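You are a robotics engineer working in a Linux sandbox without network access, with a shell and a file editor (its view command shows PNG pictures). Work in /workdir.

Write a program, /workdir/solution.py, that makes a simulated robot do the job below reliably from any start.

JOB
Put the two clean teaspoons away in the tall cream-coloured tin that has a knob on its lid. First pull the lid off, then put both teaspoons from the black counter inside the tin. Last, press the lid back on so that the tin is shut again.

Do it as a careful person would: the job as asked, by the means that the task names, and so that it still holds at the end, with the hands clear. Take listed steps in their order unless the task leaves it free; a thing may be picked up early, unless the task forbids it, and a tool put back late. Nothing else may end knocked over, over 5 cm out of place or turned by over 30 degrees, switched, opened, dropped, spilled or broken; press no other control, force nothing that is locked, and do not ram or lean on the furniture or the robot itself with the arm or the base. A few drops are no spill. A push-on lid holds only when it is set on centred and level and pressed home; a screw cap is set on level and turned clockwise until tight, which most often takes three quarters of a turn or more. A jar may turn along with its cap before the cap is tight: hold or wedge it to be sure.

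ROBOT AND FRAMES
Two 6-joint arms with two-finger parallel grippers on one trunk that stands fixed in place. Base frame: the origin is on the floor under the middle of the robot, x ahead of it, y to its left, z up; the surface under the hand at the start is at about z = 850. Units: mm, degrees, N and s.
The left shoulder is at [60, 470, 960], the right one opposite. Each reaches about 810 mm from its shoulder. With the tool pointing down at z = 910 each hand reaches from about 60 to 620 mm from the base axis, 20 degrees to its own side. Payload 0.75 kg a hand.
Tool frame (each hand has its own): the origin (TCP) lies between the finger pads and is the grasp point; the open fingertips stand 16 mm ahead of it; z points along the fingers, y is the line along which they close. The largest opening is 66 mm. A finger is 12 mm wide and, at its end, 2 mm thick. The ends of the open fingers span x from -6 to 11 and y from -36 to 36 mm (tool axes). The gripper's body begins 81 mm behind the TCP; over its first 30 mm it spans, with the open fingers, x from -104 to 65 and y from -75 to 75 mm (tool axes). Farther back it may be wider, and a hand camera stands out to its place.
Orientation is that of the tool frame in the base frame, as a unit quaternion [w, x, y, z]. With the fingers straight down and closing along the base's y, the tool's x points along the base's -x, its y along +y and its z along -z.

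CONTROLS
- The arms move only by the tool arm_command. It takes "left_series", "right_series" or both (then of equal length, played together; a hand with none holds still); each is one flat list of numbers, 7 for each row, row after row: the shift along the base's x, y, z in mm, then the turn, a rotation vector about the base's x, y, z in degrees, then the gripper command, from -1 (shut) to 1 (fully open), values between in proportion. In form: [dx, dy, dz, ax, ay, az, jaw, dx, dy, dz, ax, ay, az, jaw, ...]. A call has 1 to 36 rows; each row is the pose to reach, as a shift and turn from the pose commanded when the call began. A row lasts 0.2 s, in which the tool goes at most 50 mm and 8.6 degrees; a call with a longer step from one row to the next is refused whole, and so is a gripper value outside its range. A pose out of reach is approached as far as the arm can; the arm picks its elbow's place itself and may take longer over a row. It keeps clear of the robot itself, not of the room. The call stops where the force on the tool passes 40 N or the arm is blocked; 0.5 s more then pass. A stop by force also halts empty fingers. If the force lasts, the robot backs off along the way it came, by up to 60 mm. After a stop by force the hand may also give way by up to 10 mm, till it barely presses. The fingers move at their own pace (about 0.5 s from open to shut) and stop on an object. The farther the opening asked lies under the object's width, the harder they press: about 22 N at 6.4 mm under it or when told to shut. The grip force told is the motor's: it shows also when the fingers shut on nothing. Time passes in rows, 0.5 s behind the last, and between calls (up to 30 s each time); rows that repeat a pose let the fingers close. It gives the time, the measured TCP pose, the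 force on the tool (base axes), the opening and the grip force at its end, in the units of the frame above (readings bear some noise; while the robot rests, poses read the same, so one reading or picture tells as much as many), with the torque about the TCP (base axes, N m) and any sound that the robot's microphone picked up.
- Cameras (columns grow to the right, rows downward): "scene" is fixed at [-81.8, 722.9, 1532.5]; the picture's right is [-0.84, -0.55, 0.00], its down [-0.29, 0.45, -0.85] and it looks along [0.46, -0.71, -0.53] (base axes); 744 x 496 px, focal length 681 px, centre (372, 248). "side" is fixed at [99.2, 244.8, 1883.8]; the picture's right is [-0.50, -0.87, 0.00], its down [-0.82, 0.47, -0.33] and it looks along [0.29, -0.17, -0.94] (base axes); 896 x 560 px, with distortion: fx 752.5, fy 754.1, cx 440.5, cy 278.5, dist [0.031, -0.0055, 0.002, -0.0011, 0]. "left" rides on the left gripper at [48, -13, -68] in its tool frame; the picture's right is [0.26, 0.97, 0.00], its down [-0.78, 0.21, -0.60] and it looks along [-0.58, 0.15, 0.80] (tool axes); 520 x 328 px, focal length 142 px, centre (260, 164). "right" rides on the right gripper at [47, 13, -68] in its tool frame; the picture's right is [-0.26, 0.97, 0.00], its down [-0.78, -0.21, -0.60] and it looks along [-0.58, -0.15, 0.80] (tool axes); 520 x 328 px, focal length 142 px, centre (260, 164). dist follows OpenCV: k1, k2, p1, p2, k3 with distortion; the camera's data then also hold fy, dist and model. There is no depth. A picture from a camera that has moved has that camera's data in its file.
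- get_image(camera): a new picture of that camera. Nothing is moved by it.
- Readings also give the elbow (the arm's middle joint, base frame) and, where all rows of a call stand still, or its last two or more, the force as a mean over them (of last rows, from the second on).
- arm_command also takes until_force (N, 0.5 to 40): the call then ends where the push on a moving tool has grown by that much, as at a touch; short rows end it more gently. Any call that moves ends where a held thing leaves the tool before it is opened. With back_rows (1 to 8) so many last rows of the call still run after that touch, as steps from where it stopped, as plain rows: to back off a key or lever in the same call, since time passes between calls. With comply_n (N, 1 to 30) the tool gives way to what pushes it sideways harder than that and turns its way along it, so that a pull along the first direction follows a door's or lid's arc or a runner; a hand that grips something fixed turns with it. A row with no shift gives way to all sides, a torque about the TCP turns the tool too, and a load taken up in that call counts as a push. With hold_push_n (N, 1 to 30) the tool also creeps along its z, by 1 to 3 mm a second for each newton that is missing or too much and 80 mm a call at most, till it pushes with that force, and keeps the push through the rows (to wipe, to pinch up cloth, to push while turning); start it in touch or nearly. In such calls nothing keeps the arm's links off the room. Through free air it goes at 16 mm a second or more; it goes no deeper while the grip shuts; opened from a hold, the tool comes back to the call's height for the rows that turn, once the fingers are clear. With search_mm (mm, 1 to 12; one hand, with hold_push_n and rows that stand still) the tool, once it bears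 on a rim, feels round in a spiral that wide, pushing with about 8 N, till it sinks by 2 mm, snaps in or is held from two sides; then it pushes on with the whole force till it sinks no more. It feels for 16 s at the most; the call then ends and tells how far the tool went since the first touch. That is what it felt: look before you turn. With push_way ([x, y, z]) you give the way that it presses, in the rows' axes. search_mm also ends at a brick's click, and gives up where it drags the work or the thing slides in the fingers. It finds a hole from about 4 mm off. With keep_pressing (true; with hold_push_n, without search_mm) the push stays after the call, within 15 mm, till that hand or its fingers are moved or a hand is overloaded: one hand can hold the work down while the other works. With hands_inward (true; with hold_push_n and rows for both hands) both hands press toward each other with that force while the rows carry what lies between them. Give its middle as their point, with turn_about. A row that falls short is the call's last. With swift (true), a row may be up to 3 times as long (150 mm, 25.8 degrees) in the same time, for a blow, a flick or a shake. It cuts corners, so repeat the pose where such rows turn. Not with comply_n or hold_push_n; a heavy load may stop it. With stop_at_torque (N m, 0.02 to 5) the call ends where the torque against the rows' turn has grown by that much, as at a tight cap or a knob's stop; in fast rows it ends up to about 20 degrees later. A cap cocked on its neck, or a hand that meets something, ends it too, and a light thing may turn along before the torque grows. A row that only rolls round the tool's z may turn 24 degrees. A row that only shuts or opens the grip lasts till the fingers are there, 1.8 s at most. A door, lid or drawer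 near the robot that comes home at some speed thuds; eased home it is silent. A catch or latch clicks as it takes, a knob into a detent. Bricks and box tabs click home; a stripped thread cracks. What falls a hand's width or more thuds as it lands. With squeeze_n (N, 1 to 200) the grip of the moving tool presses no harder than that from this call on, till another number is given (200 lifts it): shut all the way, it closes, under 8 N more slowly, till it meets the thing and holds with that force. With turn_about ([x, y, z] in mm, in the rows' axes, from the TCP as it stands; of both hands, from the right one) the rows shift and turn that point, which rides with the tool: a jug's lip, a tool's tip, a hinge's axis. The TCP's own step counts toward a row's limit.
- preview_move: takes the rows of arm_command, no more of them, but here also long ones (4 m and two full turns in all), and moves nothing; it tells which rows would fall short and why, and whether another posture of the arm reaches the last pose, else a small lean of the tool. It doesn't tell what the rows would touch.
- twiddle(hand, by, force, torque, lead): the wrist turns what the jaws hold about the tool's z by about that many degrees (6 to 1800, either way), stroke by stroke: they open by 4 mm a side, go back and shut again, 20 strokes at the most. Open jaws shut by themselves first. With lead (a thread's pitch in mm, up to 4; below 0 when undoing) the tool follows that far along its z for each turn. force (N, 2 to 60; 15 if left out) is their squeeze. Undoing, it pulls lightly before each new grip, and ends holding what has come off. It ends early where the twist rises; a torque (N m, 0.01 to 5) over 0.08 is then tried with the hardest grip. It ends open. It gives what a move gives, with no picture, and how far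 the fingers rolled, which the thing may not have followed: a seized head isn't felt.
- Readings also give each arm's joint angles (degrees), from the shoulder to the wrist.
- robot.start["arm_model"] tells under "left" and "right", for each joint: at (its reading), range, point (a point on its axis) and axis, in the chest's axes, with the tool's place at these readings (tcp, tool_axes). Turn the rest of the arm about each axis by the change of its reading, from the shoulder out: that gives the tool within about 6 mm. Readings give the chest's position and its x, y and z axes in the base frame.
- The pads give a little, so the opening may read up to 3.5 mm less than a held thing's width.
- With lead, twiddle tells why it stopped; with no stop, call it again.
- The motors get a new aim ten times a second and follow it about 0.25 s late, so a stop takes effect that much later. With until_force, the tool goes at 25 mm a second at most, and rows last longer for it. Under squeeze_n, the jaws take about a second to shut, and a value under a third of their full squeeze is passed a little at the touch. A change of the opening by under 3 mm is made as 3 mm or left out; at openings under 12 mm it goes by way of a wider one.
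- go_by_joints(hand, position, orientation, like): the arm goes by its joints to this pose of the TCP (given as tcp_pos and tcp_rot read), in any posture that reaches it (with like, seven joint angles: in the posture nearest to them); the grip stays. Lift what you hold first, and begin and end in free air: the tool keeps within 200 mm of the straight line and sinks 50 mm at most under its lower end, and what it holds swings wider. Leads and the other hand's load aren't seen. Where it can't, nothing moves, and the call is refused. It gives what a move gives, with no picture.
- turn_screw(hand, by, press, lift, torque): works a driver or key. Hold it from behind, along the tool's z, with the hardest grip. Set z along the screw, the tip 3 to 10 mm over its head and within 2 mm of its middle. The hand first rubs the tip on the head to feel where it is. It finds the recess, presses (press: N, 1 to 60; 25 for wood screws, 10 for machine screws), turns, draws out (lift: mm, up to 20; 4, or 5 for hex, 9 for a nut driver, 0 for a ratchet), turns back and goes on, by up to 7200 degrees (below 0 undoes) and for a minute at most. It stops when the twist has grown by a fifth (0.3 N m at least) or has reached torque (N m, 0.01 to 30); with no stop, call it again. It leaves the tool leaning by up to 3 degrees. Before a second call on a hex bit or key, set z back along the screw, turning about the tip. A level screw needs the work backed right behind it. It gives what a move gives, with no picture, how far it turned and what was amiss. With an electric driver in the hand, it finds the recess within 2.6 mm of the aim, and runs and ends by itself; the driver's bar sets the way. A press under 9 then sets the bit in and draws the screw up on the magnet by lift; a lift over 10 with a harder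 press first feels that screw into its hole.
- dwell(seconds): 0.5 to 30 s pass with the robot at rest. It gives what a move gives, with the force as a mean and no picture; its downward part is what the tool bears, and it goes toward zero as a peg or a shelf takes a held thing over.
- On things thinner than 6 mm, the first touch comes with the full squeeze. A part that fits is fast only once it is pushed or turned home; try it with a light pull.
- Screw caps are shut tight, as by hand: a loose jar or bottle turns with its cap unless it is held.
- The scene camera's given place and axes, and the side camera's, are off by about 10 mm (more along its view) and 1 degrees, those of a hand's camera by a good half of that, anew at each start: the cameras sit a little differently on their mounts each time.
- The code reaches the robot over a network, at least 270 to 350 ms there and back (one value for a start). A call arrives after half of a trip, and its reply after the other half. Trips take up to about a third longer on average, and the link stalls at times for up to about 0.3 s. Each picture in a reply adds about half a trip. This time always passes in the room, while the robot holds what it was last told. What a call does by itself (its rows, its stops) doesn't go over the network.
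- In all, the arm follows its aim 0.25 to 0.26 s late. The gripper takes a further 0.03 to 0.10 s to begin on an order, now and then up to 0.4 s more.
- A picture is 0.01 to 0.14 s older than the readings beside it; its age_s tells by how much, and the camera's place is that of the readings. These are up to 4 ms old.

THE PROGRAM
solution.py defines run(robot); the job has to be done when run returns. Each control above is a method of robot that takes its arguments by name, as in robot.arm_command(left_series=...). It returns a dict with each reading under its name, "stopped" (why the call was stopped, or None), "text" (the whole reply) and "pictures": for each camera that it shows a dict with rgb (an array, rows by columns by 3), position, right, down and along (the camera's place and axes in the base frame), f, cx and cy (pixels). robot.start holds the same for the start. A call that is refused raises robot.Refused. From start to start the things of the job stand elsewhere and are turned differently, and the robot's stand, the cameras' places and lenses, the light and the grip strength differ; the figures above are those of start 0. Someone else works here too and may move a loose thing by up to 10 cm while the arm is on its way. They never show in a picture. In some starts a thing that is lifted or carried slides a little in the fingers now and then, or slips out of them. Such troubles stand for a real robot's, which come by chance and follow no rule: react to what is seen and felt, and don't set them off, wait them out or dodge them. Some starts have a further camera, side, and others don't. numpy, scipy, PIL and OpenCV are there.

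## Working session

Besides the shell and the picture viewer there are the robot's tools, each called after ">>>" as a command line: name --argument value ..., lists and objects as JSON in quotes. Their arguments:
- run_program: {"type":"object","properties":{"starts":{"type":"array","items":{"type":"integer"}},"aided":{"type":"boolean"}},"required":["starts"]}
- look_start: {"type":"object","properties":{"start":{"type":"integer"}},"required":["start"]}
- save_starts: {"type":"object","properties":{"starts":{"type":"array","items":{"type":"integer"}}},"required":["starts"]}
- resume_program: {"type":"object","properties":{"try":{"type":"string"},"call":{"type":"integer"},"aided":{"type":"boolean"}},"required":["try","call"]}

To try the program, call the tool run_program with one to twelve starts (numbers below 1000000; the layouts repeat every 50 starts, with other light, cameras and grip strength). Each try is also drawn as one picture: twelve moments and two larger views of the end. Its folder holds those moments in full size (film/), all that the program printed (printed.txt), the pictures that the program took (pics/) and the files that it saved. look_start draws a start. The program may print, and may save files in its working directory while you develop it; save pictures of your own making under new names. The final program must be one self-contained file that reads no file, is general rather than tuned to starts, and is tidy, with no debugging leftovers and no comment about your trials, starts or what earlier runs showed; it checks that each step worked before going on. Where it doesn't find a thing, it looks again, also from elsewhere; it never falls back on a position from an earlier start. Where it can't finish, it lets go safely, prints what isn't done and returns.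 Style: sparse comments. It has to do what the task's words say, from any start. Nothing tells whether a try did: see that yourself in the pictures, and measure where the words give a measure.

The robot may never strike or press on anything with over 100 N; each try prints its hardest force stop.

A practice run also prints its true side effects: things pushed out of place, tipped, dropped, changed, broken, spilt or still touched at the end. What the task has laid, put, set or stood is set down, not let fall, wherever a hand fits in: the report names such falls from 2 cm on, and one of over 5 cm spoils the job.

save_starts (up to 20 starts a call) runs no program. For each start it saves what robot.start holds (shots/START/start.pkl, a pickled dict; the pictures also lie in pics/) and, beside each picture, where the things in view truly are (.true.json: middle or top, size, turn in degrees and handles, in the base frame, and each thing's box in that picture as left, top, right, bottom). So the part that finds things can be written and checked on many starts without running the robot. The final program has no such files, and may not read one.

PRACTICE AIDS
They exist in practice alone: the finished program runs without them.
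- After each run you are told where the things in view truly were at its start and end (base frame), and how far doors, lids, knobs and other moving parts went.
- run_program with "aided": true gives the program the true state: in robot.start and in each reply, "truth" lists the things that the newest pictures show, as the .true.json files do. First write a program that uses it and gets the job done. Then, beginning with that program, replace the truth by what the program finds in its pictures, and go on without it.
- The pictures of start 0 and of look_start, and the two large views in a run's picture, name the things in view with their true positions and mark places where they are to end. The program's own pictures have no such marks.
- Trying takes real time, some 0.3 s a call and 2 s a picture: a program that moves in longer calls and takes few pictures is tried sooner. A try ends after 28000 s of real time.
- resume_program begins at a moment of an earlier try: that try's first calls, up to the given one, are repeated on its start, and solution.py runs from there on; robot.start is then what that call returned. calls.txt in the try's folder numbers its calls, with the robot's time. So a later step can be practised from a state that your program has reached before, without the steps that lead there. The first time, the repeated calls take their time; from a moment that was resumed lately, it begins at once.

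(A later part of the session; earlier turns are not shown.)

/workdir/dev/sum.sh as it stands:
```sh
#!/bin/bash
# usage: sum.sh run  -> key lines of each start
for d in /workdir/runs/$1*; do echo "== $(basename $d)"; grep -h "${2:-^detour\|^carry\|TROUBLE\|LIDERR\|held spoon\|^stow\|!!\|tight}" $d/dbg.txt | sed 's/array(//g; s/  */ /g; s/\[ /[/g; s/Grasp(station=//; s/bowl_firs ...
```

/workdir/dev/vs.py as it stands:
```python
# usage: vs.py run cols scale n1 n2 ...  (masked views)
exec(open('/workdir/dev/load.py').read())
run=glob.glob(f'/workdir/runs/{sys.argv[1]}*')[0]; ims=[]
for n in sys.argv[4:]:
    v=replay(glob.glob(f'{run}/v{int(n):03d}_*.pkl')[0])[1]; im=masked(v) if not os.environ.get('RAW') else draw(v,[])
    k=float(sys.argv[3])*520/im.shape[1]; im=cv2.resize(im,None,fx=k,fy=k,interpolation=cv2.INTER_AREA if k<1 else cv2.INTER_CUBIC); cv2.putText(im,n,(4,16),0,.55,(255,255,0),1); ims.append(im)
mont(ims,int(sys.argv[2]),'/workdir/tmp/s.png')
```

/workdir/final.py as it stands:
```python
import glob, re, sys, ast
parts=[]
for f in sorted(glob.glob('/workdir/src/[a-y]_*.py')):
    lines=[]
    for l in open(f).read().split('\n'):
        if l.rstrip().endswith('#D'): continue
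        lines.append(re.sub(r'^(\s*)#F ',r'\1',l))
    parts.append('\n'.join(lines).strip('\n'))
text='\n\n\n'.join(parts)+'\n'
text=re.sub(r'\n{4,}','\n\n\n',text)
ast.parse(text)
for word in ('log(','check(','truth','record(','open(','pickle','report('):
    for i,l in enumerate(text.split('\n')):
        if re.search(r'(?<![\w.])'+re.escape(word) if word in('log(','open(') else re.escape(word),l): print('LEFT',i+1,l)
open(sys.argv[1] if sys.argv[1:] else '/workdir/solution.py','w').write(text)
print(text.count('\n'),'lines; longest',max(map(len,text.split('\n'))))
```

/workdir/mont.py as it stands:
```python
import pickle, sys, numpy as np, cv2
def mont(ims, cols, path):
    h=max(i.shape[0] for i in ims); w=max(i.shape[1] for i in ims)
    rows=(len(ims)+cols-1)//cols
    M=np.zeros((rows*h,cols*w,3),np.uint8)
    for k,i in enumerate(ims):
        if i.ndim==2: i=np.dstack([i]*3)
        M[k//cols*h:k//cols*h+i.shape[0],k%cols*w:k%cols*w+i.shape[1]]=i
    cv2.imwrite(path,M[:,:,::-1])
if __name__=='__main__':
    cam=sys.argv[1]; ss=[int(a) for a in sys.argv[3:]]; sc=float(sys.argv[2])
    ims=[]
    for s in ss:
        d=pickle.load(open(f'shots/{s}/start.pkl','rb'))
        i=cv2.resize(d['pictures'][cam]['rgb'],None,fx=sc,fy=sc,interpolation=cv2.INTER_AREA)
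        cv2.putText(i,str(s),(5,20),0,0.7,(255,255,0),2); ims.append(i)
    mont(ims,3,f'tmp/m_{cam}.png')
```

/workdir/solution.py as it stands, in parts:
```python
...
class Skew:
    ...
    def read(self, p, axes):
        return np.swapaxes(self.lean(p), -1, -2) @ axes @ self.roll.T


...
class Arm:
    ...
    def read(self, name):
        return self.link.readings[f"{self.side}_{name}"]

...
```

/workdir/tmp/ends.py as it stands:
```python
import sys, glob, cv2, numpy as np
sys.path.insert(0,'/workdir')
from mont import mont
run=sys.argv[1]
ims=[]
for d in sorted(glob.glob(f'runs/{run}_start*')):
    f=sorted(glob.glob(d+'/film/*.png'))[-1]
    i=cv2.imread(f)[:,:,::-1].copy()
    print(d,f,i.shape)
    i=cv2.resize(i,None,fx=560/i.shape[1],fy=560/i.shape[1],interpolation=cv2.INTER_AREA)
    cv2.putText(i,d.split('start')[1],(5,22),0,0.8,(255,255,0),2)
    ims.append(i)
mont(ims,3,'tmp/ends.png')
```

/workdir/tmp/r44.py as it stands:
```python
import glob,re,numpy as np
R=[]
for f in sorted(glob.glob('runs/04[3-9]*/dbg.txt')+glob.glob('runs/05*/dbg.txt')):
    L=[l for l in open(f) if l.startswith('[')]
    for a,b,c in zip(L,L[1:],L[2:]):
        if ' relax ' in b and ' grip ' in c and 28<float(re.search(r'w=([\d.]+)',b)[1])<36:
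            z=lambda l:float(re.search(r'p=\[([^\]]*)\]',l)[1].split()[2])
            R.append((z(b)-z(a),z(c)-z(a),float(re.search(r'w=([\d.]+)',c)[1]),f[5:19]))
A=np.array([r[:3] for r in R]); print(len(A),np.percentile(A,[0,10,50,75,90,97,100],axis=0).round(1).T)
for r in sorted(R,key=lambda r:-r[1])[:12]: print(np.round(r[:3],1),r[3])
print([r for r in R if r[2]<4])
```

View /workdir/tmp/s.png

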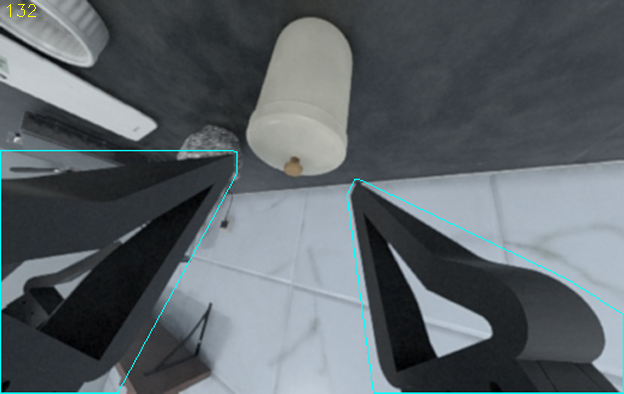

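>>> run_program --starts '[1060,1061,1062,1063,1064,1065,1066,1067,1068,1069,1070,1071]'

```text
start 1060: the program ran to its end; ended at 478 s after 243 calls; force stops 0; side effects: none; picture: runs/060_start1060/film.png
truly, at the start (base frame, mm): tea canister middle [639.0, -112.0, 917.0], turned 55.0 degrees; teaspoon middle [460.0, 200.0, 857.0], turned -90.0 degrees; teaspoon middle [480.0, -190.0, 857.0], turned -90.0 degrees; can of tomatoes middle [380.0, 0.0, 905.0], turned -90.0 degrees; ramekin middle [400.0, -360.0, 873.0], turned -90.0 degrees; lid middle [639.0, -112.0, 993.0], turned 55.0 degrees
truly, at the end (base frame, mm): tea canister middle [640.0, -118.0, 917.0], turned 55.0 degrees; teaspoon middle [640.0, -94.0, 918.0], turned -55.0 degrees; teaspoon middle [648.0, -110.0, 915.0], turned -157.0 degrees; ramekin middle [400.0, -360.0, 873.0], turned -90.0 degrees; kitchen scale middle [440.0, -580.0, 859.0], turned -90.0 degrees; kitchen scale tare button middle [354.0, -635.0, 869.0], slid to -0.0 (shut 0.0, open 2.0); mortar middle [648.0, -412.0, 895.0], turned -90.0 degrees; pestle middle [670.0, -620.0, 869.0], turned -65.0 degrees
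truly, parts that move: kitchen scale tare button slides from 0 (shut) to 2 (open) mm: -0 at the start, -0 to -0 on the way, -0 at the end; dial turns from 0 (shut) to 355 (open) degrees: 0 at the start, 0 to 0 on the way, 0 at the end
  trouble: close_tin 167 something slipped out of the right hand

start 1061: the program ran to its end; ended at 561 s after 263 calls; force stops 0; side effects: none; picture: runs/060_start1061/film.png
truly, at the start (base frame, mm): tea canister middle [585.0, -50.0, 917.0], turned -168.0 degrees; teaspoon middle [410.0, 150.0, 857.0], turned -90.0 degrees; teaspoon middle [430.0, -240.0, 857.0], turned -90.0 degrees; can of tomatoes middle [330.0, -50.0, 905.0], turned -90.0 degrees; lid middle [585.0, -50.0, 993.0], turned -168.0 degrees; garlic bulb middle [569.0, 469.0, 877.0], turned -90.0 degrees; garlic skin middle [558.0, 466.0, 866.0], turned -90.0 degrees; garlic skin middle [563.0, 455.0, 866.0], turned -90.0 degrees; garlic skin middle [579.0, 457.0, 866.0], turned -90.0 degrees; ramekin middle [350.0, -410.0, 873.0], turned -90.0 degrees
truly, at the end (base frame, mm): tea canister middle [584.0, -49.0, 917.0], turned -167.0 degrees; teaspoon middle [579.0, -43.0, 910.0], turned -48.0 degrees; teaspoon middle [585.0, -50.0, 906.0], turned -140.0 degrees; ramekin middle [350.0, -410.0, 873.0], turned -90.0 degrees; garlic bulb middle [569.0, 469.0, 877.0], turned -90.0 degrees; kitchen scale middle [390.0, -630.0, 859.0], turned -90.0 degrees; garlic skin middle [563.0, 455.0, 866.0], turned -90.0 degrees; mortar middle [598.0, -462.0, 895.0], turned -90.0 degrees; garlic skin middle [579.0, 457.0, 866.0], turned -90.0 degrees; pestle middle [620.0, -670.0, 869.0], turned -65.0 degrees
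truly, parts that move: kitchen scale tare button slides from 0 (shut) to 2 (open) mm: -0 at the start, -0 to -0 on the way, -0 at the end; dial turns from 0 (shut) to 355 (open) degrees: 0 at the start, 0 to 0 on the way, 0 at the end
  trouble: stow_spoon 98 something slipped out of the left hand

start 1062: the program ran to its end; ended at 539 s after 249 calls; force stops 0; side effects: none; picture: runs/060_start1062/film.png
truly, at the start (base frame, mm): tea canister middle [606.0, -121.0, 917.0], turned 161.0 degrees; teaspoon middle [460.0, 200.0, 857.0], turned -90.0 degrees; teaspoon middle [480.0, -190.0, 857.0], turned -90.0 degrees; can of tomatoes middle [380.0, 0.0, 905.0], turned -90.0 degrees; ramekin middle [400.0, -360.0, 873.0], turned -90.0 degrees; lid middle [606.0, -121.0, 993.0], turned 161.0 degrees; garlic bulb middle [619.0, 519.0, 877.0], turned -90.0 degrees; garlic skin middle [608.0, 517.0, 866.0], turned -90.0 degrees; garlic skin middle [613.0, 506.0, 866.0], turned -90.0 degrees; garlic skin middle [615.0, 526.0, 866.0], turned -90.0 degrees; garlic skin middle [628.0, 507.0, 866.0], turned -90.0 degrees
truly, at the end (base frame, mm): tea canister middle [605.0, -123.0, 917.0], turned 160.0 degrees; teaspoon middle [597.0, -110.0, 915.0], turned -61.0 degrees; teaspoon middle [606.0, -125.0, 905.0], turned 34.0 degrees; ramekin middle [400.0, -360.0, 873.0], turned -90.0 degrees; kitchen scale middle [440.0, -580.0, 859.0], turned -90.0 degrees; kitchen scale tare button middle [354.0, -635.0, 869.0], slid to -0.0 (shut 0.0, open 2.0); garlic bulb middle [619.0, 519.0, 877.0], turned -90.0 degrees; garlic skin middle [608.0, 517.0, 866.0], turned -90.0 degrees; garlic skin middle [613.0, 506.0, 866.0], turned -90.0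 degrees; mortar middle [648.0, -412.0, 895.0], turned -90.0 degrees; garlic skin middle [615.0, 526.0, 866.0], turned -90.0 degrees; garlic skin middle [628.0, 507.0, 866.0], turned -90.0 degrees; pestle middle [670.0, -620.0, 869.0], turned -65.0 degrees; lid middle [605.0, -123.0, 993.0], turned 160.0 degrees
truly, parts that move: kitchen scale tare button slides from 0 (shut) to 2 (open) mm: -0 at the start, -0 to -0 on the way, -0 at the end; dial turns from 0 (shut) to 355 (open) degrees: 0 at the start, 0 to 0 on the way, 0 at the end; left crockery cupboard door turns from 0 (shut) to 108 (open) degrees: 0 at the start, 0 to 0 on the way, 0 at the end; right crockery cupboard door turns from 0 (shut) to 108 (open) degrees: 0 at the start, 0 to 0 on the way, 0 at the end
  trouble: stow_spoon 89 a teaspoon is not where it was

start 1063: the program ran to its end; ended at 353 s after 182 calls; force stops 0; side effects: none; picture: runs/060_start1063/film.png
truly, at the start (base frame, mm): tea canister middle [629.0, 118.0, 917.0], turned -82.0 degrees; teaspoon middle [460.0, 200.0, 857.0], turned -90.0 degrees; teaspoon middle [480.0, -190.0, 857.0], turned -90.0 degrees; can of tomatoes middle [380.0, 0.0, 905.0], turned -90.0 degrees; ramekin middle [400.0, -360.0, 873.0], turned -90.0 degrees
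truly, at the end (base frame, mm): tea canister middle [630.0, 118.0, 917.0], turned -81.0 degrees; teaspoon middle [643.0, 114.0, 916.0], turned 152.0 degrees; teaspoon middle [627.0, 116.0, 906.0], turned 146.0 degrees; ramekin middle [400.0, -360.0, 873.0], turned -90.0 degrees; kitchen scale middle [440.0, -580.0, 859.0], turned -90.0 degrees; kitchen scale tare button middle [354.0, -635.0, 869.0], slid to -0.0 (shut 0.0, open 2.0); garlic bulb middle [619.0, 519.0, 877.0], turned -90.0 degrees; garlic skin middle [608.0, 516.0, 866.0], turned -90.0 degrees; garlic skin middle [613.0, 505.0, 866.0], turned -90.0 degrees; garlic skin middle [615.0, 526.0, 866.0], turned -90.0 degrees; mortar middle [648.0, -412.0, 895.0], turned -90.0 degrees; garlic skin middle [629.0, 507.0, 866.0], turned -90.0 degrees; pestle middle [670.0, -620.0, 869.0], turned -65.0 degrees
truly, parts that move: kitchen scale tare button slides from 0 (shut) to 2 (open) mm: -0 at the start, -0 to -0 on the way, -0 at the end; left crockery cupboard door turns from 0 (shut) to 108 (open) degrees: 0 at the start, 0 to 0 on the way, 0 at the end; right crockery cupboard door turns from 0 (shut) to 108 (open) degrees: 0 at the start, 0 to 0 on the way, 0 at the end

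start 1064: the program ran to its end; ended at 545 s after 251 calls; force stops 0; side effects: none; picture: runs/060_start1064/film.png
truly, at the start (base frame, mm): tea canister middle [495.0, -83.0, 917.0], turned -89.0 degrees; teaspoon middle [410.0, 150.0, 857.0], turned -90.0 degrees; teaspoon middle [430.0, -240.0, 857.0], turned -90.0 degrees; lid middle [495.0, -83.0, 993.0], turned -89.0 degrees; can of tomatoes middle [330.0, -50.0, 905.0], turned -90.0 degrees; ramekin middle [350.0, -410.0, 873.0], turned -90.0 degrees; garlic bulb middle [569.0, 469.0, 877.0], turned -90.0 degrees; garlic skin middle [558.0, 466.0, 866.0], turned -90.0 degrees; garlic skin middle [563.0, 455.0, 866.0], turned -90.0 degrees; garlic skin middle [565.0, 476.0, 866.0], turned -90.0 degrees
truly, at the end (base frame, mm): tea canister middle [496.0, -85.0, 917.0], turned -88.0 degrees; teaspoon middle [500.0, -84.0, 907.0], turned 111.0 degrees; teaspoon middle [495.0, -83.0, 906.0], turned 9.0 degrees; ramekin middle [350.0, -410.0, 873.0], turned -90.0 degrees; kitchen scale middle [390.0, -630.0, 859.0], turned -90.0 degrees; mortar middle [598.0, -462.0, 895.0], turned -90.0 degrees; garlic skin middle [565.0, 476.0, 866.0], turned -90.0 degrees; pestle middle [620.0, -670.0, 869.0], turned -65.0 degrees; lid middle [496.0, -85.0, 993.0], turned -88.0 degrees
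truly, parts that move: kitchen scale tare button slides from 0 (shut) to 2 (open) mm: -0 at the start, -0 to -0 on the way, -0 at the end; left crockery cupboard door turns from 0 (shut) to 108 (open) degrees: 0 at the start, 0 to 0 on the way, 0 at the end; right crockery cupboard door turns from 0 (shut) to 108 (open) degrees: 0 at the start, 0 to 0 on the way, 0 at the end; dial turns from 0 (shut) to 355 (open) degrees: 0 at the start, 0 to 0 on the way, 0 at the end
  trouble: stow_spoon 132 the fingers missed a teaspoon

start 1065: the program ran to its end; ended at 372 s after 185 calls; force stops 0; side effects: none; picture: runs/060_start1065/film.png
truly, at the start (base frame, mm): tea canister middle [564.0, 19.0, 917.0], turned 85.0 degrees; teaspoon middle [410.0, 250.0, 857.0], turned -90.0 degrees; teaspoon middle [430.0, -140.0, 857.0], turned -90.0 degrees; can of tomatoes middle [330.0, 50.0, 905.0], turned -90.0 degrees; lid middle [564.0, 19.0, 993.0], turned 85.0 degrees; ramekin middle [350.0, -310.0, 873.0], turned -90.0 degrees
truly, at the end (base frame, mm): tea canister middle [564.0, 19.0, 917.0], turned 87.0 degrees; teaspoon middle [576.0, 20.0, 912.0], turned 124.0 degrees; teaspoon middle [562.0, 23.0, 906.0], turned -150.0 degrees; kitchen scale middle [390.0, -530.0, 859.0], turned -90.0 degrees; kitchen scale tare button middle [304.0, -585.0, 869.0], slid to -0.0 (shut 0.0, open 2.0); ramekin middle [350.0, -310.0, 873.0], turned -90.0 degrees; mortar middle [598.0, -362.0, 895.0], turned -90.0 degrees; pestle middle [620.0, -570.0, 869.0], turned -65.0 degrees
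truly, parts that move: kitchen scale tare button slides from 0 (shut) to 2 (open) mm: -0 at the start, -0 to -0 on the way, -0 at the end

start 1066: the program ran to its end; ended at 398 s after 197 calls; force stops 0; side effects: none; picture: runs/060_start1066/film.png
truly, at the start (base frame, mm): tea canister middle [584.0, 79.0, 917.0], turned 95.0 degrees; teaspoon middle [460.0, 200.0, 857.0], turned -90.0 degrees; teaspoon middle [480.0, -190.0, 857.0], turned -90.0 degrees; can of tomatoes middle [380.0, 0.0, 905.0], turned -90.0 degrees; lid middle [584.0, 79.0, 993.0], turned 95.0 degrees; ramekin middle [400.0, -360.0, 873.0], turned -90.0 degrees
truly, at the end (base frame, mm): tea canister middle [583.0, 72.0, 917.0], turned 95.0 degrees; teaspoon middle [597.0, 67.0, 916.0], turned 136.0 degrees; teaspoon middle [570.0, 65.0, 912.0], turned 85.0 degrees; ramekin middle [400.0, -360.0, 873.0], turned -90.0 degrees; kitchen scale middle [440.0, -580.0, 859.0], turned -90.0 degrees; kitchen scale tare button middle [354.0, -635.0, 869.0], slid to -0.0 (shut 0.0, open 2.0); garlic bulb middle [619.0, 519.0, 877.0], turned -90.0 degrees; garlic skin middle [608.0, 516.0, 866.0], turned -90.0 degrees; garlic skin middle [613.0, 505.0, 866.0], turned -90.0 degrees; mortar middle [648.0, -412.0, 895.0], turned -90.0 degrees; garlic skin middle [629.0, 507.0, 866.0], turned -90.0 degrees; pestle middle [670.0, -620.0, 869.0], turned -65.0 degrees
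truly, parts that move: kitchen scale tare button slides from 0 (shut) to 2 (open) mm: -0 at the start, -0 to -0 on the way, -0 at the end

start 1067: the program ran to its end; ended at 615 s after 286 calls; force stops 0; side effects: none; picture: runs/060_start1067/film.png
truly, at the start (base frame, mm): tea canister middle [645.0, 152.0, 917.0], turned -150.0 degrees; teaspoon middle [460.0, 250.0, 857.0], turned -90.0 degrees; teaspoon middle [480.0, -140.0, 857.0], turned -90.0 degrees; kitchen scale tare button middle [354.0, -585.0, 869.0], slid to -0.0 (shut 0.0, open 2.0); can of tomatoes middle [380.0, 50.0, 905.0], turned -90.0 degrees; kitchen scale middle [440.0, -530.0, 859.0], turned -90.0 degrees; ramekin middle [400.0, -310.0, 873.0], turned -90.0 degrees; lid middle [645.0, 152.0, 993.0], turned -150.0 degrees; mortar middle [648.0, -362.0, 895.0], turned -90.0 degrees
truly, at the end (base frame, mm): tea canister middle [664.0, 100.0, 917.0], turned -147.0 degrees; teaspoon middle [659.0, 91.0, 908.0], turned 153.0 degrees; teaspoon middle [652.0, 98.0, 914.0], turned 66.0 degrees; kitchen scale middle [440.0, -530.0, 859.0], turned -90.0 degrees; kitchen scale tare button middle [354.0, -585.0, 869.0], slid to -0.0 (shut 0.0, open 2.0); ramekin middle [400.0, -310.0, 873.0], turned -90.0 degrees; garlic bulb middle [619.0, 569.0, 877.0], turned -90.0 degrees; garlic skin middle [608.0, 567.0, 866.0], turned -90.0 degrees; garlic skin middle [613.0, 556.0, 866.0], turned -90.0 degrees; mortar middle [648.0, -362.0, 895.0], turned -90.0 degrees; garlic skin middle [628.0, 557.0, 866.0], turned -90.0 degrees; pestle middle [670.0, -570.0, 869.0], turned -65.0 degrees
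truly, parts that move: kitchen scale tare button slides from 0 (shut) to 2 (open) mm: -0 at the start, -0 to -0 on the way, -0 at the end; dial turns from 0 (shut) to 355 (open) degrees: 0 at the start, 0 to 0 on the way, 0 at the end
  trouble: stow_spoon 99 something slipped out of the left hand

start 1068: the program ran to its end; ended at 376 s after 183 calls; force stops 0; side effects: none; picture: runs/060_start1068/film.png
truly, at the start (base frame, mm): tea canister middle [502.0, 58.0, 917.0], turned -158.0 degrees; teaspoon middle [460.0, 250.0, 857.0], turned -90.0 degrees; teaspoon middle [480.0, -140.0, 857.0], turned -90.0 degrees; lid middle [502.0, 58.0, 993.0], turned -158.0 degrees; can of tomatoes middle [380.0, 50.0, 905.0], turned -90.0 degrees; ramekin middle [400.0, -310.0, 873.0], turned -90.0 degrees
truly, at the end (base frame, mm): tea canister middle [500.0, 59.0, 917.0], turned -157.0 degrees; teaspoon middle [506.0, 65.0, 907.0], turned 136.0 degrees; teaspoon middle [496.0, 61.0, 906.0], turned -111.0 degrees; kitchen scale middle [440.0, -530.0, 859.0], turned -90.0 degrees; kitchen scale tare button middle [354.0, -585.0, 869.0], slid to -0.0 (shut 0.0, open 2.0); ramekin middle [400.0, -310.0, 873.0], turned -90.0 degrees; garlic bulb middle [619.0, 569.0, 877.0], turned -90.0 degrees; garlic skin middle [608.0, 566.0, 866.0], turned -90.0 degrees; garlic skin middle [613.0, 555.0, 866.0], turned -90.0 degrees; mortar middle [648.0, -362.0, 895.0], turned -90.0 degrees; garlic skin middle [615.0, 576.0, 866.0], turned -90.0 degrees; garlic skin middle [629.0, 557.0, 866.0], turned -90.0 degrees; garlic skin middle [629.0, 574.0, 866.0], turned -90.0 degrees; pestle middle [670.0, -570.0, 869.0], turned -65.0 degrees
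truly, parts that move: kitchen scale tare button slides from 0 (shut) to 2 (open) mm: -0 at the start, -0 to -0 on the way, -0 at the end

start 1069: the program ran to its end; ended at 387 s after 190 calls; force stops 0; side effects: none; picture: runs/060_start1069/film.png
truly, at the start (base frame, mm): tea canister middle [481.0, 72.0, 917.0], turned 146.0 degrees; teaspoon middle [410.0, 250.0, 857.0], turned -90.0 degrees; teaspoon middle [430.0, -140.0, 857.0], turned -90.0 degrees; lid middle [481.0, 72.0, 993.0], turned 146.0 degrees; kitchen scale tare button middle [304.0, -585.0, 869.0], slid to -0.0 (shut 0.0, open 2.0); kitchen scale middle [390.0, -530.0, 859.0], turned -90.0 degrees; can of tomatoes middle [330.0, 50.0, 905.0], turned -90.0 degrees; ramekin middle [350.0, -310.0, 873.0], turned -90.0 degrees; mortar middle [598.0, -362.0, 895.0], turned -90.0 degrees; pestle middle [620.0, -570.0, 869.0], turned -65.0 degrees
truly, at the end (base frame, mm): tea canister middle [480.0, 73.0, 917.0], turned 146.0 degrees; teaspoon middle [486.0, 79.0, 907.0], turned 129.0 degrees; teaspoon middle [480.0, 73.0, 906.0], turned -134.0 degrees; kitchen scale middle [390.0, -530.0, 859.0], turned -90.0 degrees; kitchen scale tare button middle [304.0, -585.0, 869.0], slid to -0.0 (shut 0.0, open 2.0); ramekin middle [350.0, -310.0, 873.0], turned -90.0 degrees; garlic bulb middle [569.0, 569.0, 877.0], turned -90.0 degrees; mortar middle [598.0, -362.0, 895.0], turned -90.0 degrees; garlic skin middle [558.0, 567.0, 866.0], turned -90.0 degrees; garlic skin middle [563.0, 556.0, 866.0], turned -90.0 degrees; garlic skin middle [565.0, 576.0, 866.0], turned -90.0 degrees; garlic skin middle [578.0, 557.0, 866.0], turned -90.0 degrees; garlic skin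 middle [579.0, 574.0, 866.0], turned -90.0 degrees; pestle middle [620.0, -570.0, 869.0], turned -65.0 degrees; lid middle [480.0, 73.0, 993.0], turned 146.0 degrees
truly, parts that move: kitchen scale tare button slides from 0 (shut) to 2 (open) mm: -0 at the start, -0 to -0 on the way, -0 at the end; left crockery cupboard door turns from 0 (shut) to 108 (open) degrees: 0 at the start, 0 to 0 on the way, 0 at the end; right crockery cupboard door turns from 0 (shut) to 108 (open) degrees: 0 at the start, 0 to 0 on the way, 0 at the end

start 1070: the program ran to its end; ended at 393 s after 194 calls; force stops 0; side effects: none; picture: runs/060_start1070/film.png
truly, at the start (base frame, mm): tea canister middle [574.0, 12.0, 917.0], turned 167.0 degrees; teaspoon middle [410.0, 250.0, 857.0], turned -90.0 degrees; teaspoon middle [430.0, -140.0, 857.0], turned -90.0 degrees; can of tomatoes middle [330.0, 50.0, 905.0], turned -90.0 degrees; lid middle [574.0, 12.0, 993.0], turned 167.0 degrees; ramekin middle [350.0, -310.0, 873.0], turned -90.0 degrees
truly, at the end (base frame, mm): tea canister middle [573.0, 13.0, 917.0], turned 166.0 degrees; teaspoon middle [580.0, 7.0, 913.0], turned 143.0 degrees; teaspoon middle [570.0, 19.0, 906.0], turned -152.0 degrees; kitchen scale middle [390.0, -530.0, 859.0], turned -90.0 degrees; kitchen scale tare button middle [304.0, -585.0, 869.0], slid to -0.0 (shut 0.0, open 2.0); ramekin middle [350.0, -310.0, 873.0], turned -90.0 degrees; garlic bulb middle [569.0, 569.0, 877.0], turned -90.0 degrees; garlic skin middle [558.0, 567.0, 866.0], turned -90.0 degrees; garlic skin middle [563.0, 556.0, 866.0], turned -90.0 degrees; mortar middle [598.0, -362.0, 895.0], turned -90.0 degrees; garlic skin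 middle [578.0, 557.0, 866.0], turned -90.0 degrees; pestle middle [620.0, -570.0, 869.0], turned -65.0 degrees
truly, parts that move: kitchen scale tare button slides from 0 (shut) to 2 (open) mm: -0 at the start, -0 to -0 on the way, -0 at the end

start 1071: the program ran to its end; ended at 377 s after 194 calls; force stops 0; side effects: none; picture: runs/060_start1071/film.png
truly, at the start (base frame, mm): tea canister middle [571.0, -12.0, 917.0], turned 112.0 degrees; teaspoon middle [410.0, 250.0, 857.0], turned -90.0 degrees; teaspoon middle [430.0, -140.0, 857.0], turned -90.0 degrees; can of tomatoes middle [330.0, 50.0, 905.0], turned -90.0 degrees; lid middle [571.0, -12.0, 993.0], turned 112.0 degrees; ramekin middle [350.0, -310.0, 873.0], turned -90.0 degrees
truly, at the end (base frame, mm): tea canister middle [569.0, -12.0, 917.0], turned 111.0 degrees; teaspoon middle [578.0, -15.0, 912.0], turned 129.0 degrees; teaspoon middle [567.0, -7.0, 907.0], turned -154.0 degrees; kitchen scale middle [390.0, -530.0, 859.0], turned -90.0 degrees; kitchen scale tare button middle [304.0, -585.0, 869.0], slid to -0.0 (shut 0.0, open 2.0); ramekin middle [350.0, -310.0, 873.0], turned -90.0 degrees; garlic bulb middle [569.0, 569.0, 877.0], turned -90.0 degrees; garlic skin middle [558.0, 566.0, 866.0], turned -90.0 degrees; garlic skin middle [563.0, 555.0, 866.0], turned -90.0 degrees; mortar middle [598.0, -362.0, 895.0], turned -90.0 degrees; garlic skin middle [579.0, 557.0, 866.0], turned -90.0 degrees; pestle middle [620.0, -570.0, 869.0], turned -65.0 degrees
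truly, parts that move: kitchen scale tare button slides from 0 (shut) to 2 (open) mm: -0 at the start, -0 to -0 on the way, -0 at the end
```

```bash
cd /workdir; python3 tmp/ends.py 060 >/dev/null; for d in runs/060_*; do echo -n "$(basename $d | cut -c10-):$(grep -c '!! snap' $d/dbg.txt) "; done; echo; grep -B16 "TROUBLE" runs/060_start1064/dbg.txt | cut -c1-165; python3 tmp/r44.py | tail -1
```

```text
1060:1 1061:1 1062:1 1063:1 1064:1 1065:1 1066:1 1067:1 1068:1 1069:1 1070:1 1071:1 
  view 38 left [119]
[120] r travel t=264.5 p=[ 404.  -264.2  966.6] err=[2.3 1.  0.1] tilt=0.2 F=[1.9, 2.6, 4.3] w=66.1 e=[0.27, 0.38, -0.39, -0.06, -0.22, 0.43]
  view 39 right [121]
    = spoon [ 428.6 -234.1  851.4] 272 1.0 None
[122] r move t=268.2 p=[ 428.2 -246.1  898.2] err=[-0.8  1.5  0.3] tilt=0.2 F=[-12.2, -8.2, 1.0] w=32.0 e=[-0.04, 0.08, 0.85, -0.06, 0.23, 0.27]
  view 40 right [123]
    = spoon [ 429.2 -235.9  850. ] 272 1.0 None
[124] r move t=270.8 p=[ 429.1 -250.4  880.4] err=[-0.5 -1.  -0.1] tilt=0.1 F=[3.0, 2.2, 6.0] w=32.0 e=[0.16, 0.03, 0.05, 0.06, 0.31, -0.18]
[125] r move t=272.2 p=[ 428.7 -249.1  869.9] err=[-0.9  0.3 -0.6] tilt=0.1 F=[0.3, -0.6, 4.8] w=32.0 e=[-0.11, 0.08, 0.09, 0.14, 0.26, -0.29]
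[126] r move t=273.4 p=[ 429.  -250.   866.4] err=[-0.6 -0.6 -0.5] tilt=0.1 F=[4.4, 3.3, 5.8] w=32.0 e=[0.13, -0.03, 0.24, 0.18, 0.1, -0.28]
[127] r move t=274.7 p=[ 431.  -249.8  866.1] err=[ 1.4 -0.4  2.7] tilt=0.2 F=[-16.1, -11.2, 4.5] w=32.2 e=[-0.28, -0.13, 0.54, -0.03, 0.56, -0.06]
[128] r move t=276.2 p=[ 431.3 -249.7  866. ] err=[ 1.7 -0.3  5.6] tilt=0.4 F=[5.4, 0.9, 17.9] w=32.6 e=[-0.32, -0.49, -0.34, 0.05, 0.75, -0.32]
[129] r relax t=277.5 p=[ 431.2 -249.7  866.3] err=None tilt=0.4 F=[-0.7, 0.4, 2.6] w=32.6 e=[0.03, 1.39, 0.49, 0.02, 0.1, 0.05]
[130] r grip t=279.4 p=[ 432.7 -249.   866.4] err=None tilt=0.8 F=[5.2, 2.3, 0.0] w=0.0 e=[0.01, 1.45, 0.38, 0.0, -0.21, 0.05]
[131] r grip t=280.9 p=[ 432.7 -248.9  866.5] err=None tilt=0.8 F=[0.1, 1.0, -1.2] w=32.0 e=[0.02, 1.45, 0.36, 0.0, -0.19, 0.06]
[132] r move t=283.3 p=[ 417.8 -256.5  925.5] err=[-1.1 -0.7 -1. ] tilt=0.2 F=[-1.5, -1.6, -9.1] w=32.0 e=[-0.14, 1.82, 1.41, -0.05, -0.75, 0.19]
TROUBLE stow_spoon the fingers missed a teaspoon
[(0.1999999999999318, 0.1999999999999318, 3.9, '046_start1012/'), (1.6000000000000227, 1.8000000000000682, 3.8, '046_start1014/'), (0.2999999999999545, 0.20000000000004547, 3.1, '049_start1033/'), (4.600000000000023, 6.0, 0.0, '051_start1021/'), (0.10000000000002274, 0.1999999999999318, 3.2, '051_start1026/')]
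```

View /workdir/tmp/ends.png

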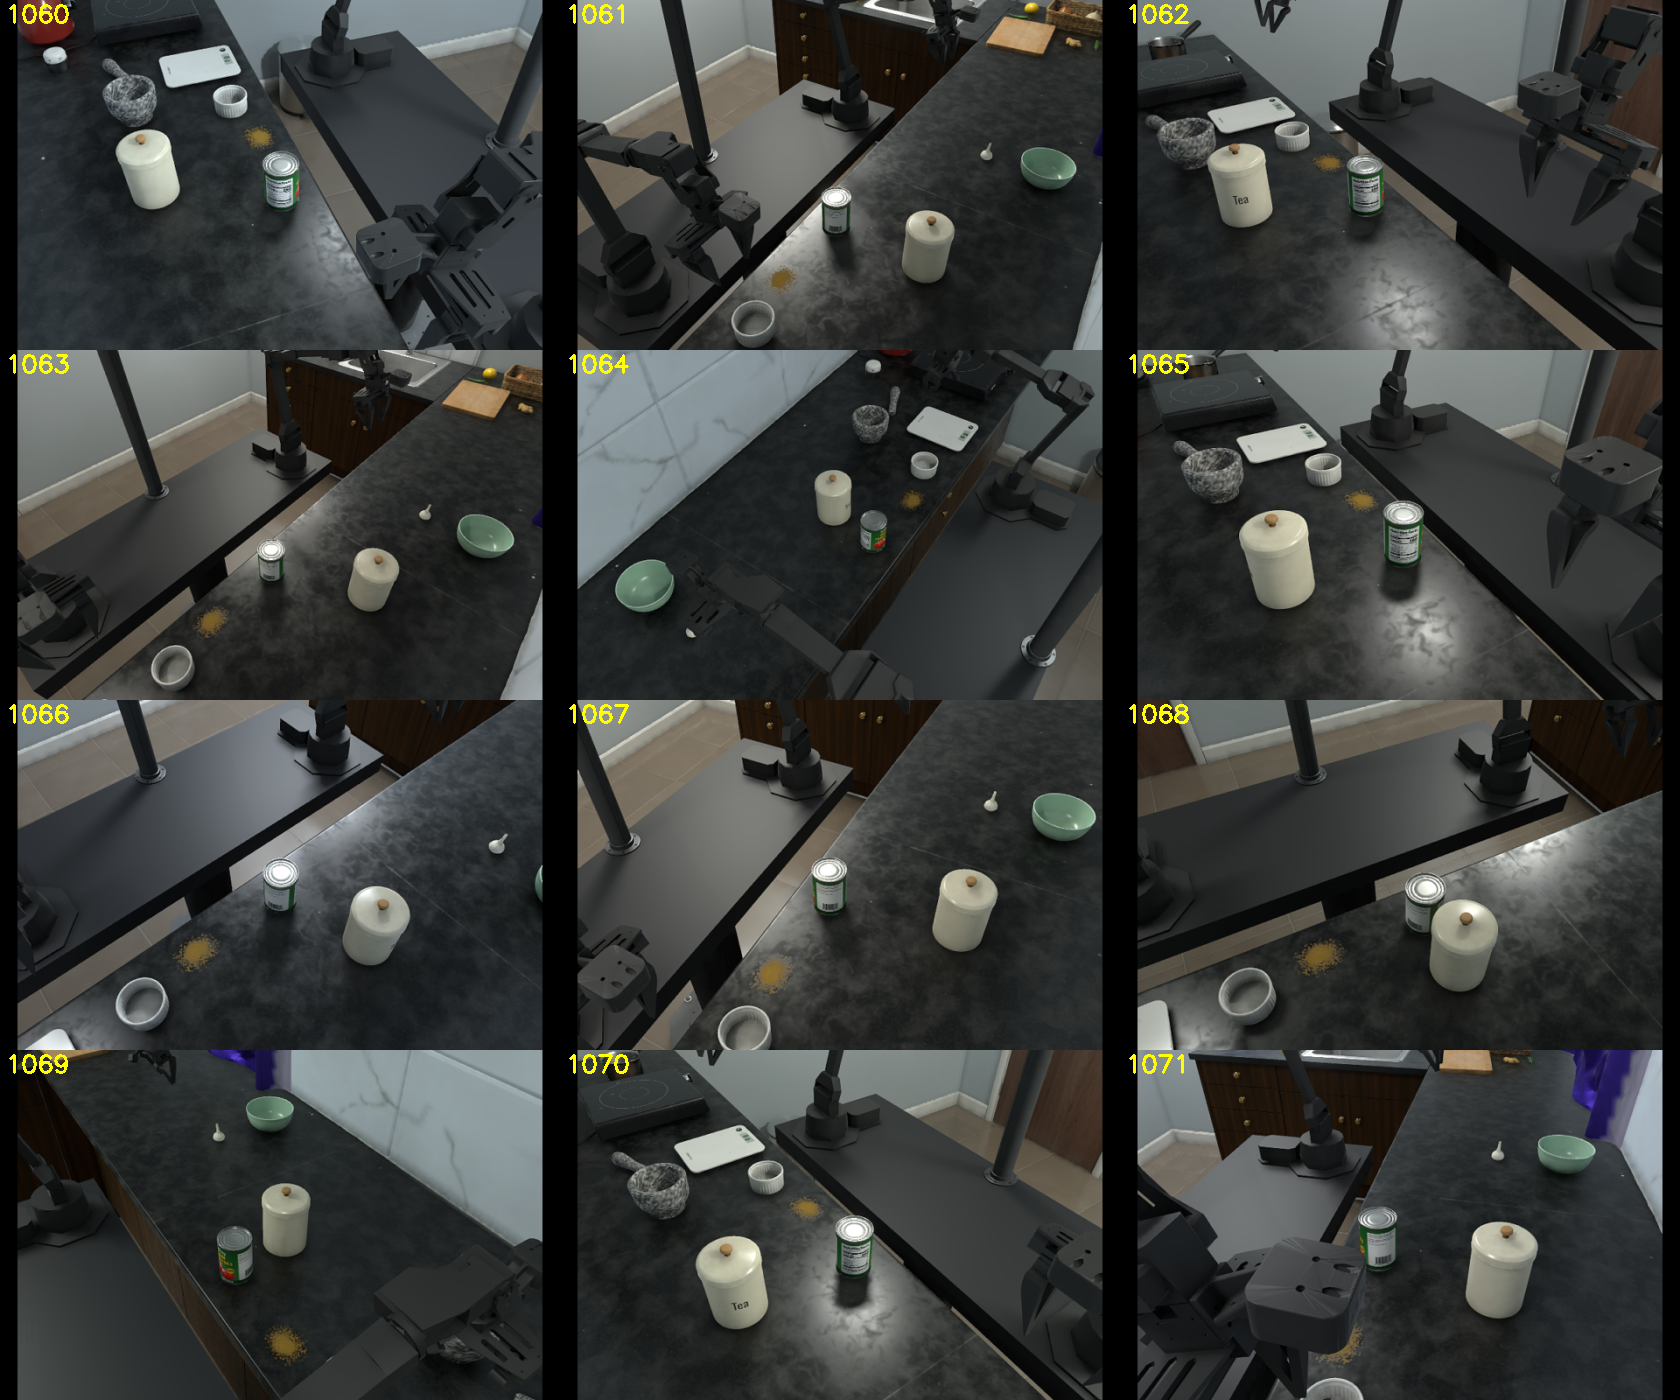

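```bash
cd /workdir && dev/sum.sh 060_start1064 '^spoons\|^stow\|^detour\|TROUBLE\|= spoon\| r grip'; python3 dev/vs.py 060_start1064 2 1.3 39 40
```

```text
== 060_start1064
[12] r grip t=20.1 p=[477.6 -335.4 1159.6] err= tilt=55.1 F=[6.7, 2.9, -0.2] w=23.0 e=[0.1, 1.4, 0.3, -0.1, 0.2, 0.2]
[14] r grip t=22.0 p=[477.5 -335.5 1159.8] err= tilt=55.2 F=[9.7, 4.1, 5.7] w=43.0 e=[0.0, 1.3, 0.4, -0.1, 0.0, 0.2]
[16] r grip t=24.1 p=[477.2 -335.6 1159.5] err= tilt=54.9 F=[3.8, 0.3, -3.1] w=66.1 e=[0.1, 1.3, 0.3, -0.3, 0.3, 0.4]
spoons [([413.8, 155. , 850. ]), 270, 1.0), ([429.3, -235. , 850. ]), 271, 1.0)]
[61] r grip t=123.7 p=[491.5 -77.5 1018. ] err= tilt=48.1 F=[-10.4, -9.9, -0.3] w=18.7 e=[0.1, 0.4, 0.5, -0.0, 0.5, 0.1]
[73] r grip t=145.3 p=[658.9 -197.6 897.3] err= tilt=49.2 F=[-11.2, -3.6, -0.2] w=66.1 e=[0.0, 1.2, 0.5, -0.1, 0.2, 0.4]
stow left 45, True, 0) 45.1
 = spoon [413.3 154. 850. ] 271 1.0 
 = spoon [413. 154.6 852.2] 271 1.0 
spoons [([433.8, -227. , 850. ]), 271, 0.9)]
stow right 87, True, 0) 68.1
 = spoon [428.6 -234.1 851.4] 272 1.0 
 = spoon [429.2 -235.9 850. ] 272 1.0 
[130] r grip t=279.4 p=[432.7 -249. 866.4] err= tilt=0.8 F=[5.2, 2.3, 0.0] w=0.0 e=[0.0, 1.4, 0.3, 0.0, -0.2, 0.0]
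[131] r grip t=280.9 p=[432.7 -248.9 866.5] err= tilt=0.8 F=[0.1, 1.0, -1.2] w=32.0 e=[0.0, 1.4, 0.3, 0.0, -0.1, 0.0]
TROUBLE stow_spoon the fingers missed a teaspoon
[135] r grip t=290.3 p=[418.1 -256. 929.2] err= tilt=0.3 F=[-3.8, -2.5, -8.0] w=43.9 e=[-0.1, 1.5, 0.9, -0.0, -0.2, 0.0]
spoons [([422.6, -236.4, 850. ]), 258, 1.0)]
spoons [([422.6, -236.4, 850. ]), 258, 1.0)]
stow right 56, False, 0) 90.2
 = spoon [422.8 -237.8 850. ] 258 0.9 
 = spoon [424.3 -239.1 852.7] 260 0.8 
[192] r grip t=445.5 p=[429.5 -227.4 866.9] err= tilt=0.8 F=[-1.1, -0.1, -0.1] w=5.6 e=[-0.0, 1.2, 0.6, 0.0, -0.1, -0.1]
[200] r grip t=464.8 p=[490.8 -79.4 1012. ] err= tilt=55.7 F=[7.6, 7.8, -4.6] w=43.6 e=[0.0, 2.2, -0.1, -1.5, 0.6, 1.6]
[202] r grip t=468.0 p=[506.9 -65.4 1061.9] err= tilt=55.8 F=[-12.8, -11.7, -4.8] w=65.5 e=[0.0, 0.2, 0.7, 0.6, 0.3, -0.7]
spoons []
[227] r grip t=504.7 p=[659. -197.2 899.9] err= tilt=47.8 F=[-2.2, -0.7, -2.7] w=19.4 e=[-0.0, 2.7, 0.2, 1.8, 0.8, -1.7]
[244] r grip t=530.2 p=[491.5 -78.8 1014.6] err= tilt=49.0 F=[-4.6, -4.1, 2.3] w=66.1 e=[-0.2, 0.2, -0.0, 0.3, -0.0, -0.5]
[250] r grip t=541.3 p=[426.3 -153.1 1070.8] err= tilt=36.0 F=[7.6, 6.5, 0.4] w=66.1 e=[-0.0, 1.7, 0.3, 0.0, 0.0, 0.1]
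```

View /workdir/tmp/s.png

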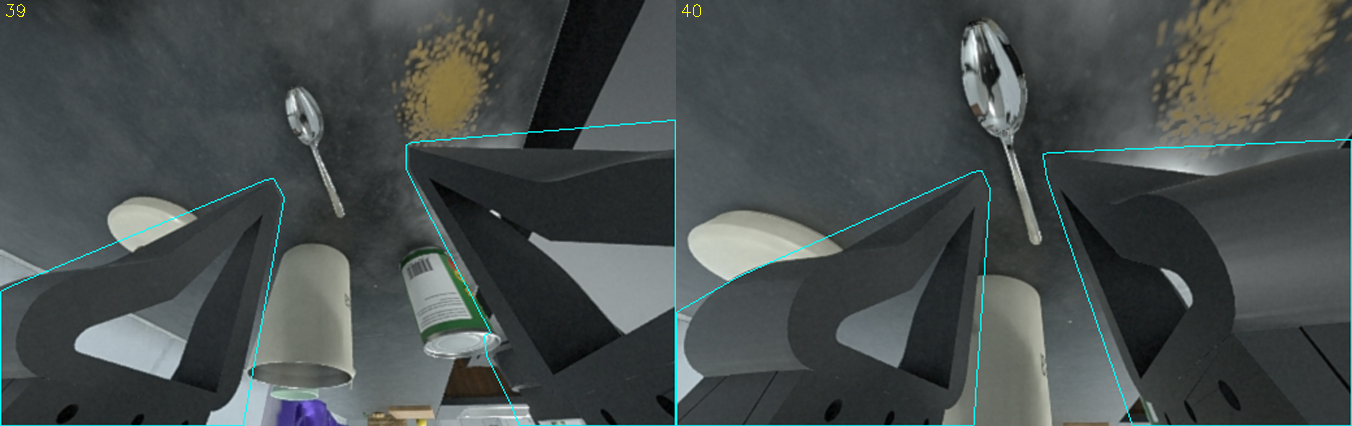

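```bash
cd /workdir && python3 final.py && python3 -m py_compile solution.py && (python3 -m pyflakes solution.py 2>&1 | head -5); grep -n "#D\|#F\|log(\|truth\|pickle\|open(\|check(" solution.py; grep -n "#" solution.py | sed 's/^\([0-9]*\):.*# /\1: # /' | cut -c1-130; grep -n "print(" solution.py; python3 - <<'EOF'
import ast,collections
src=open('/workdir/solution.py').read(); t=ast.parse(src)
names=collections.Counter(n.id for n in ast.walk(t) if isinstance(n,ast.Name) and isinstance(n.ctx,ast.Load))+collections.Counter(n.attr for n in ast.walk(t) if isinstance(n,ast.Attribute) and isinstance(n.ctx,ast.Load))
defs=[n.name for n in ast.walk(t) if isinstance(n,(ast.FunctionDef,ast.ClassDef))]+[n.id for n in ast.walk(t) if isinstance(n,ast.Name) and isinstance(n.ctx,ast.Store)]+[n.attr for n in ast.walk(t) if isinstance(n,ast.Attribute) and isinstance(n.ctx,ast.Store)]
print('unused:',sorted({d for d in defs if not names[d]}))
EOF
```

```text
1831 lines; longest 119
python3.13: No module named pyflakes
434:        self.warm = np.log(relative[..., 0] / relative[..., 2])
435:        self.green = 0.5 * np.log(relative[..., 1] ** 2 / (relative[..., 0] * relative[..., 2]))
584:        grain = np.abs(np.log(view.bright) - cv2.GaussianBlur(np.log(view.bright), (0, 0), 2.0))
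653:        return *np.log(sample(view.filled(min(streak, 6)), uv)), view.shows(uv).all(0)
681:    level = np.log(sample(view.bright, uv))
909:        level = np.log(view.bright)
19: # middle of the knob over the lid's lower edge
20: # height of that edge on the shut tin
94: # beyond what plans may use, for corrections
95: # with a straighter elbow the joints' friction reads as a large force
152: # the lid pops as it comes off and snaps as it goes home
168: # of a falling angle
169: # of a rising one
171: # points of what the hand holds, in the tool frame
364: # the camera, and the pose of the hand that carries it
431: # With the foot of the sRGB curve added, a colour cast scales dark and bright things alike.
436: # or burnt out
460: # Shapes are lists of coloured convex parts, later ones in front. A tin's origin is the middle of its rim.
714: # Convex blocks of the hand behind its fingers, in the tool frame.
894: # radius of bare counter that one view showed about each place
897: # its lower edge's middle, while it is not in a hand
1011: # reaches farthest, but has little to pinch
1067: # of the fingers on the knob
1071: # grasps that have failed, and where
1164: # with flatter fingers the hand comes close to the counter
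1384: # those on the counter, and whether they have to be sought afresh
1397: # Getting about
1443: # Finding things
1574: # The lid
1622: # the tin has come up with its lid
1648: # A twist under pressure lets a spoon that stands upright slide down.
1714: # The spoons
1827:        print(f"Stopped: {failure}.")
1829:        print("Not done: the teaspoons are not both in the tin.")
1831:        print("Not done: the tin is not shut.")
unused: ['_', '__init__', 'run']
```

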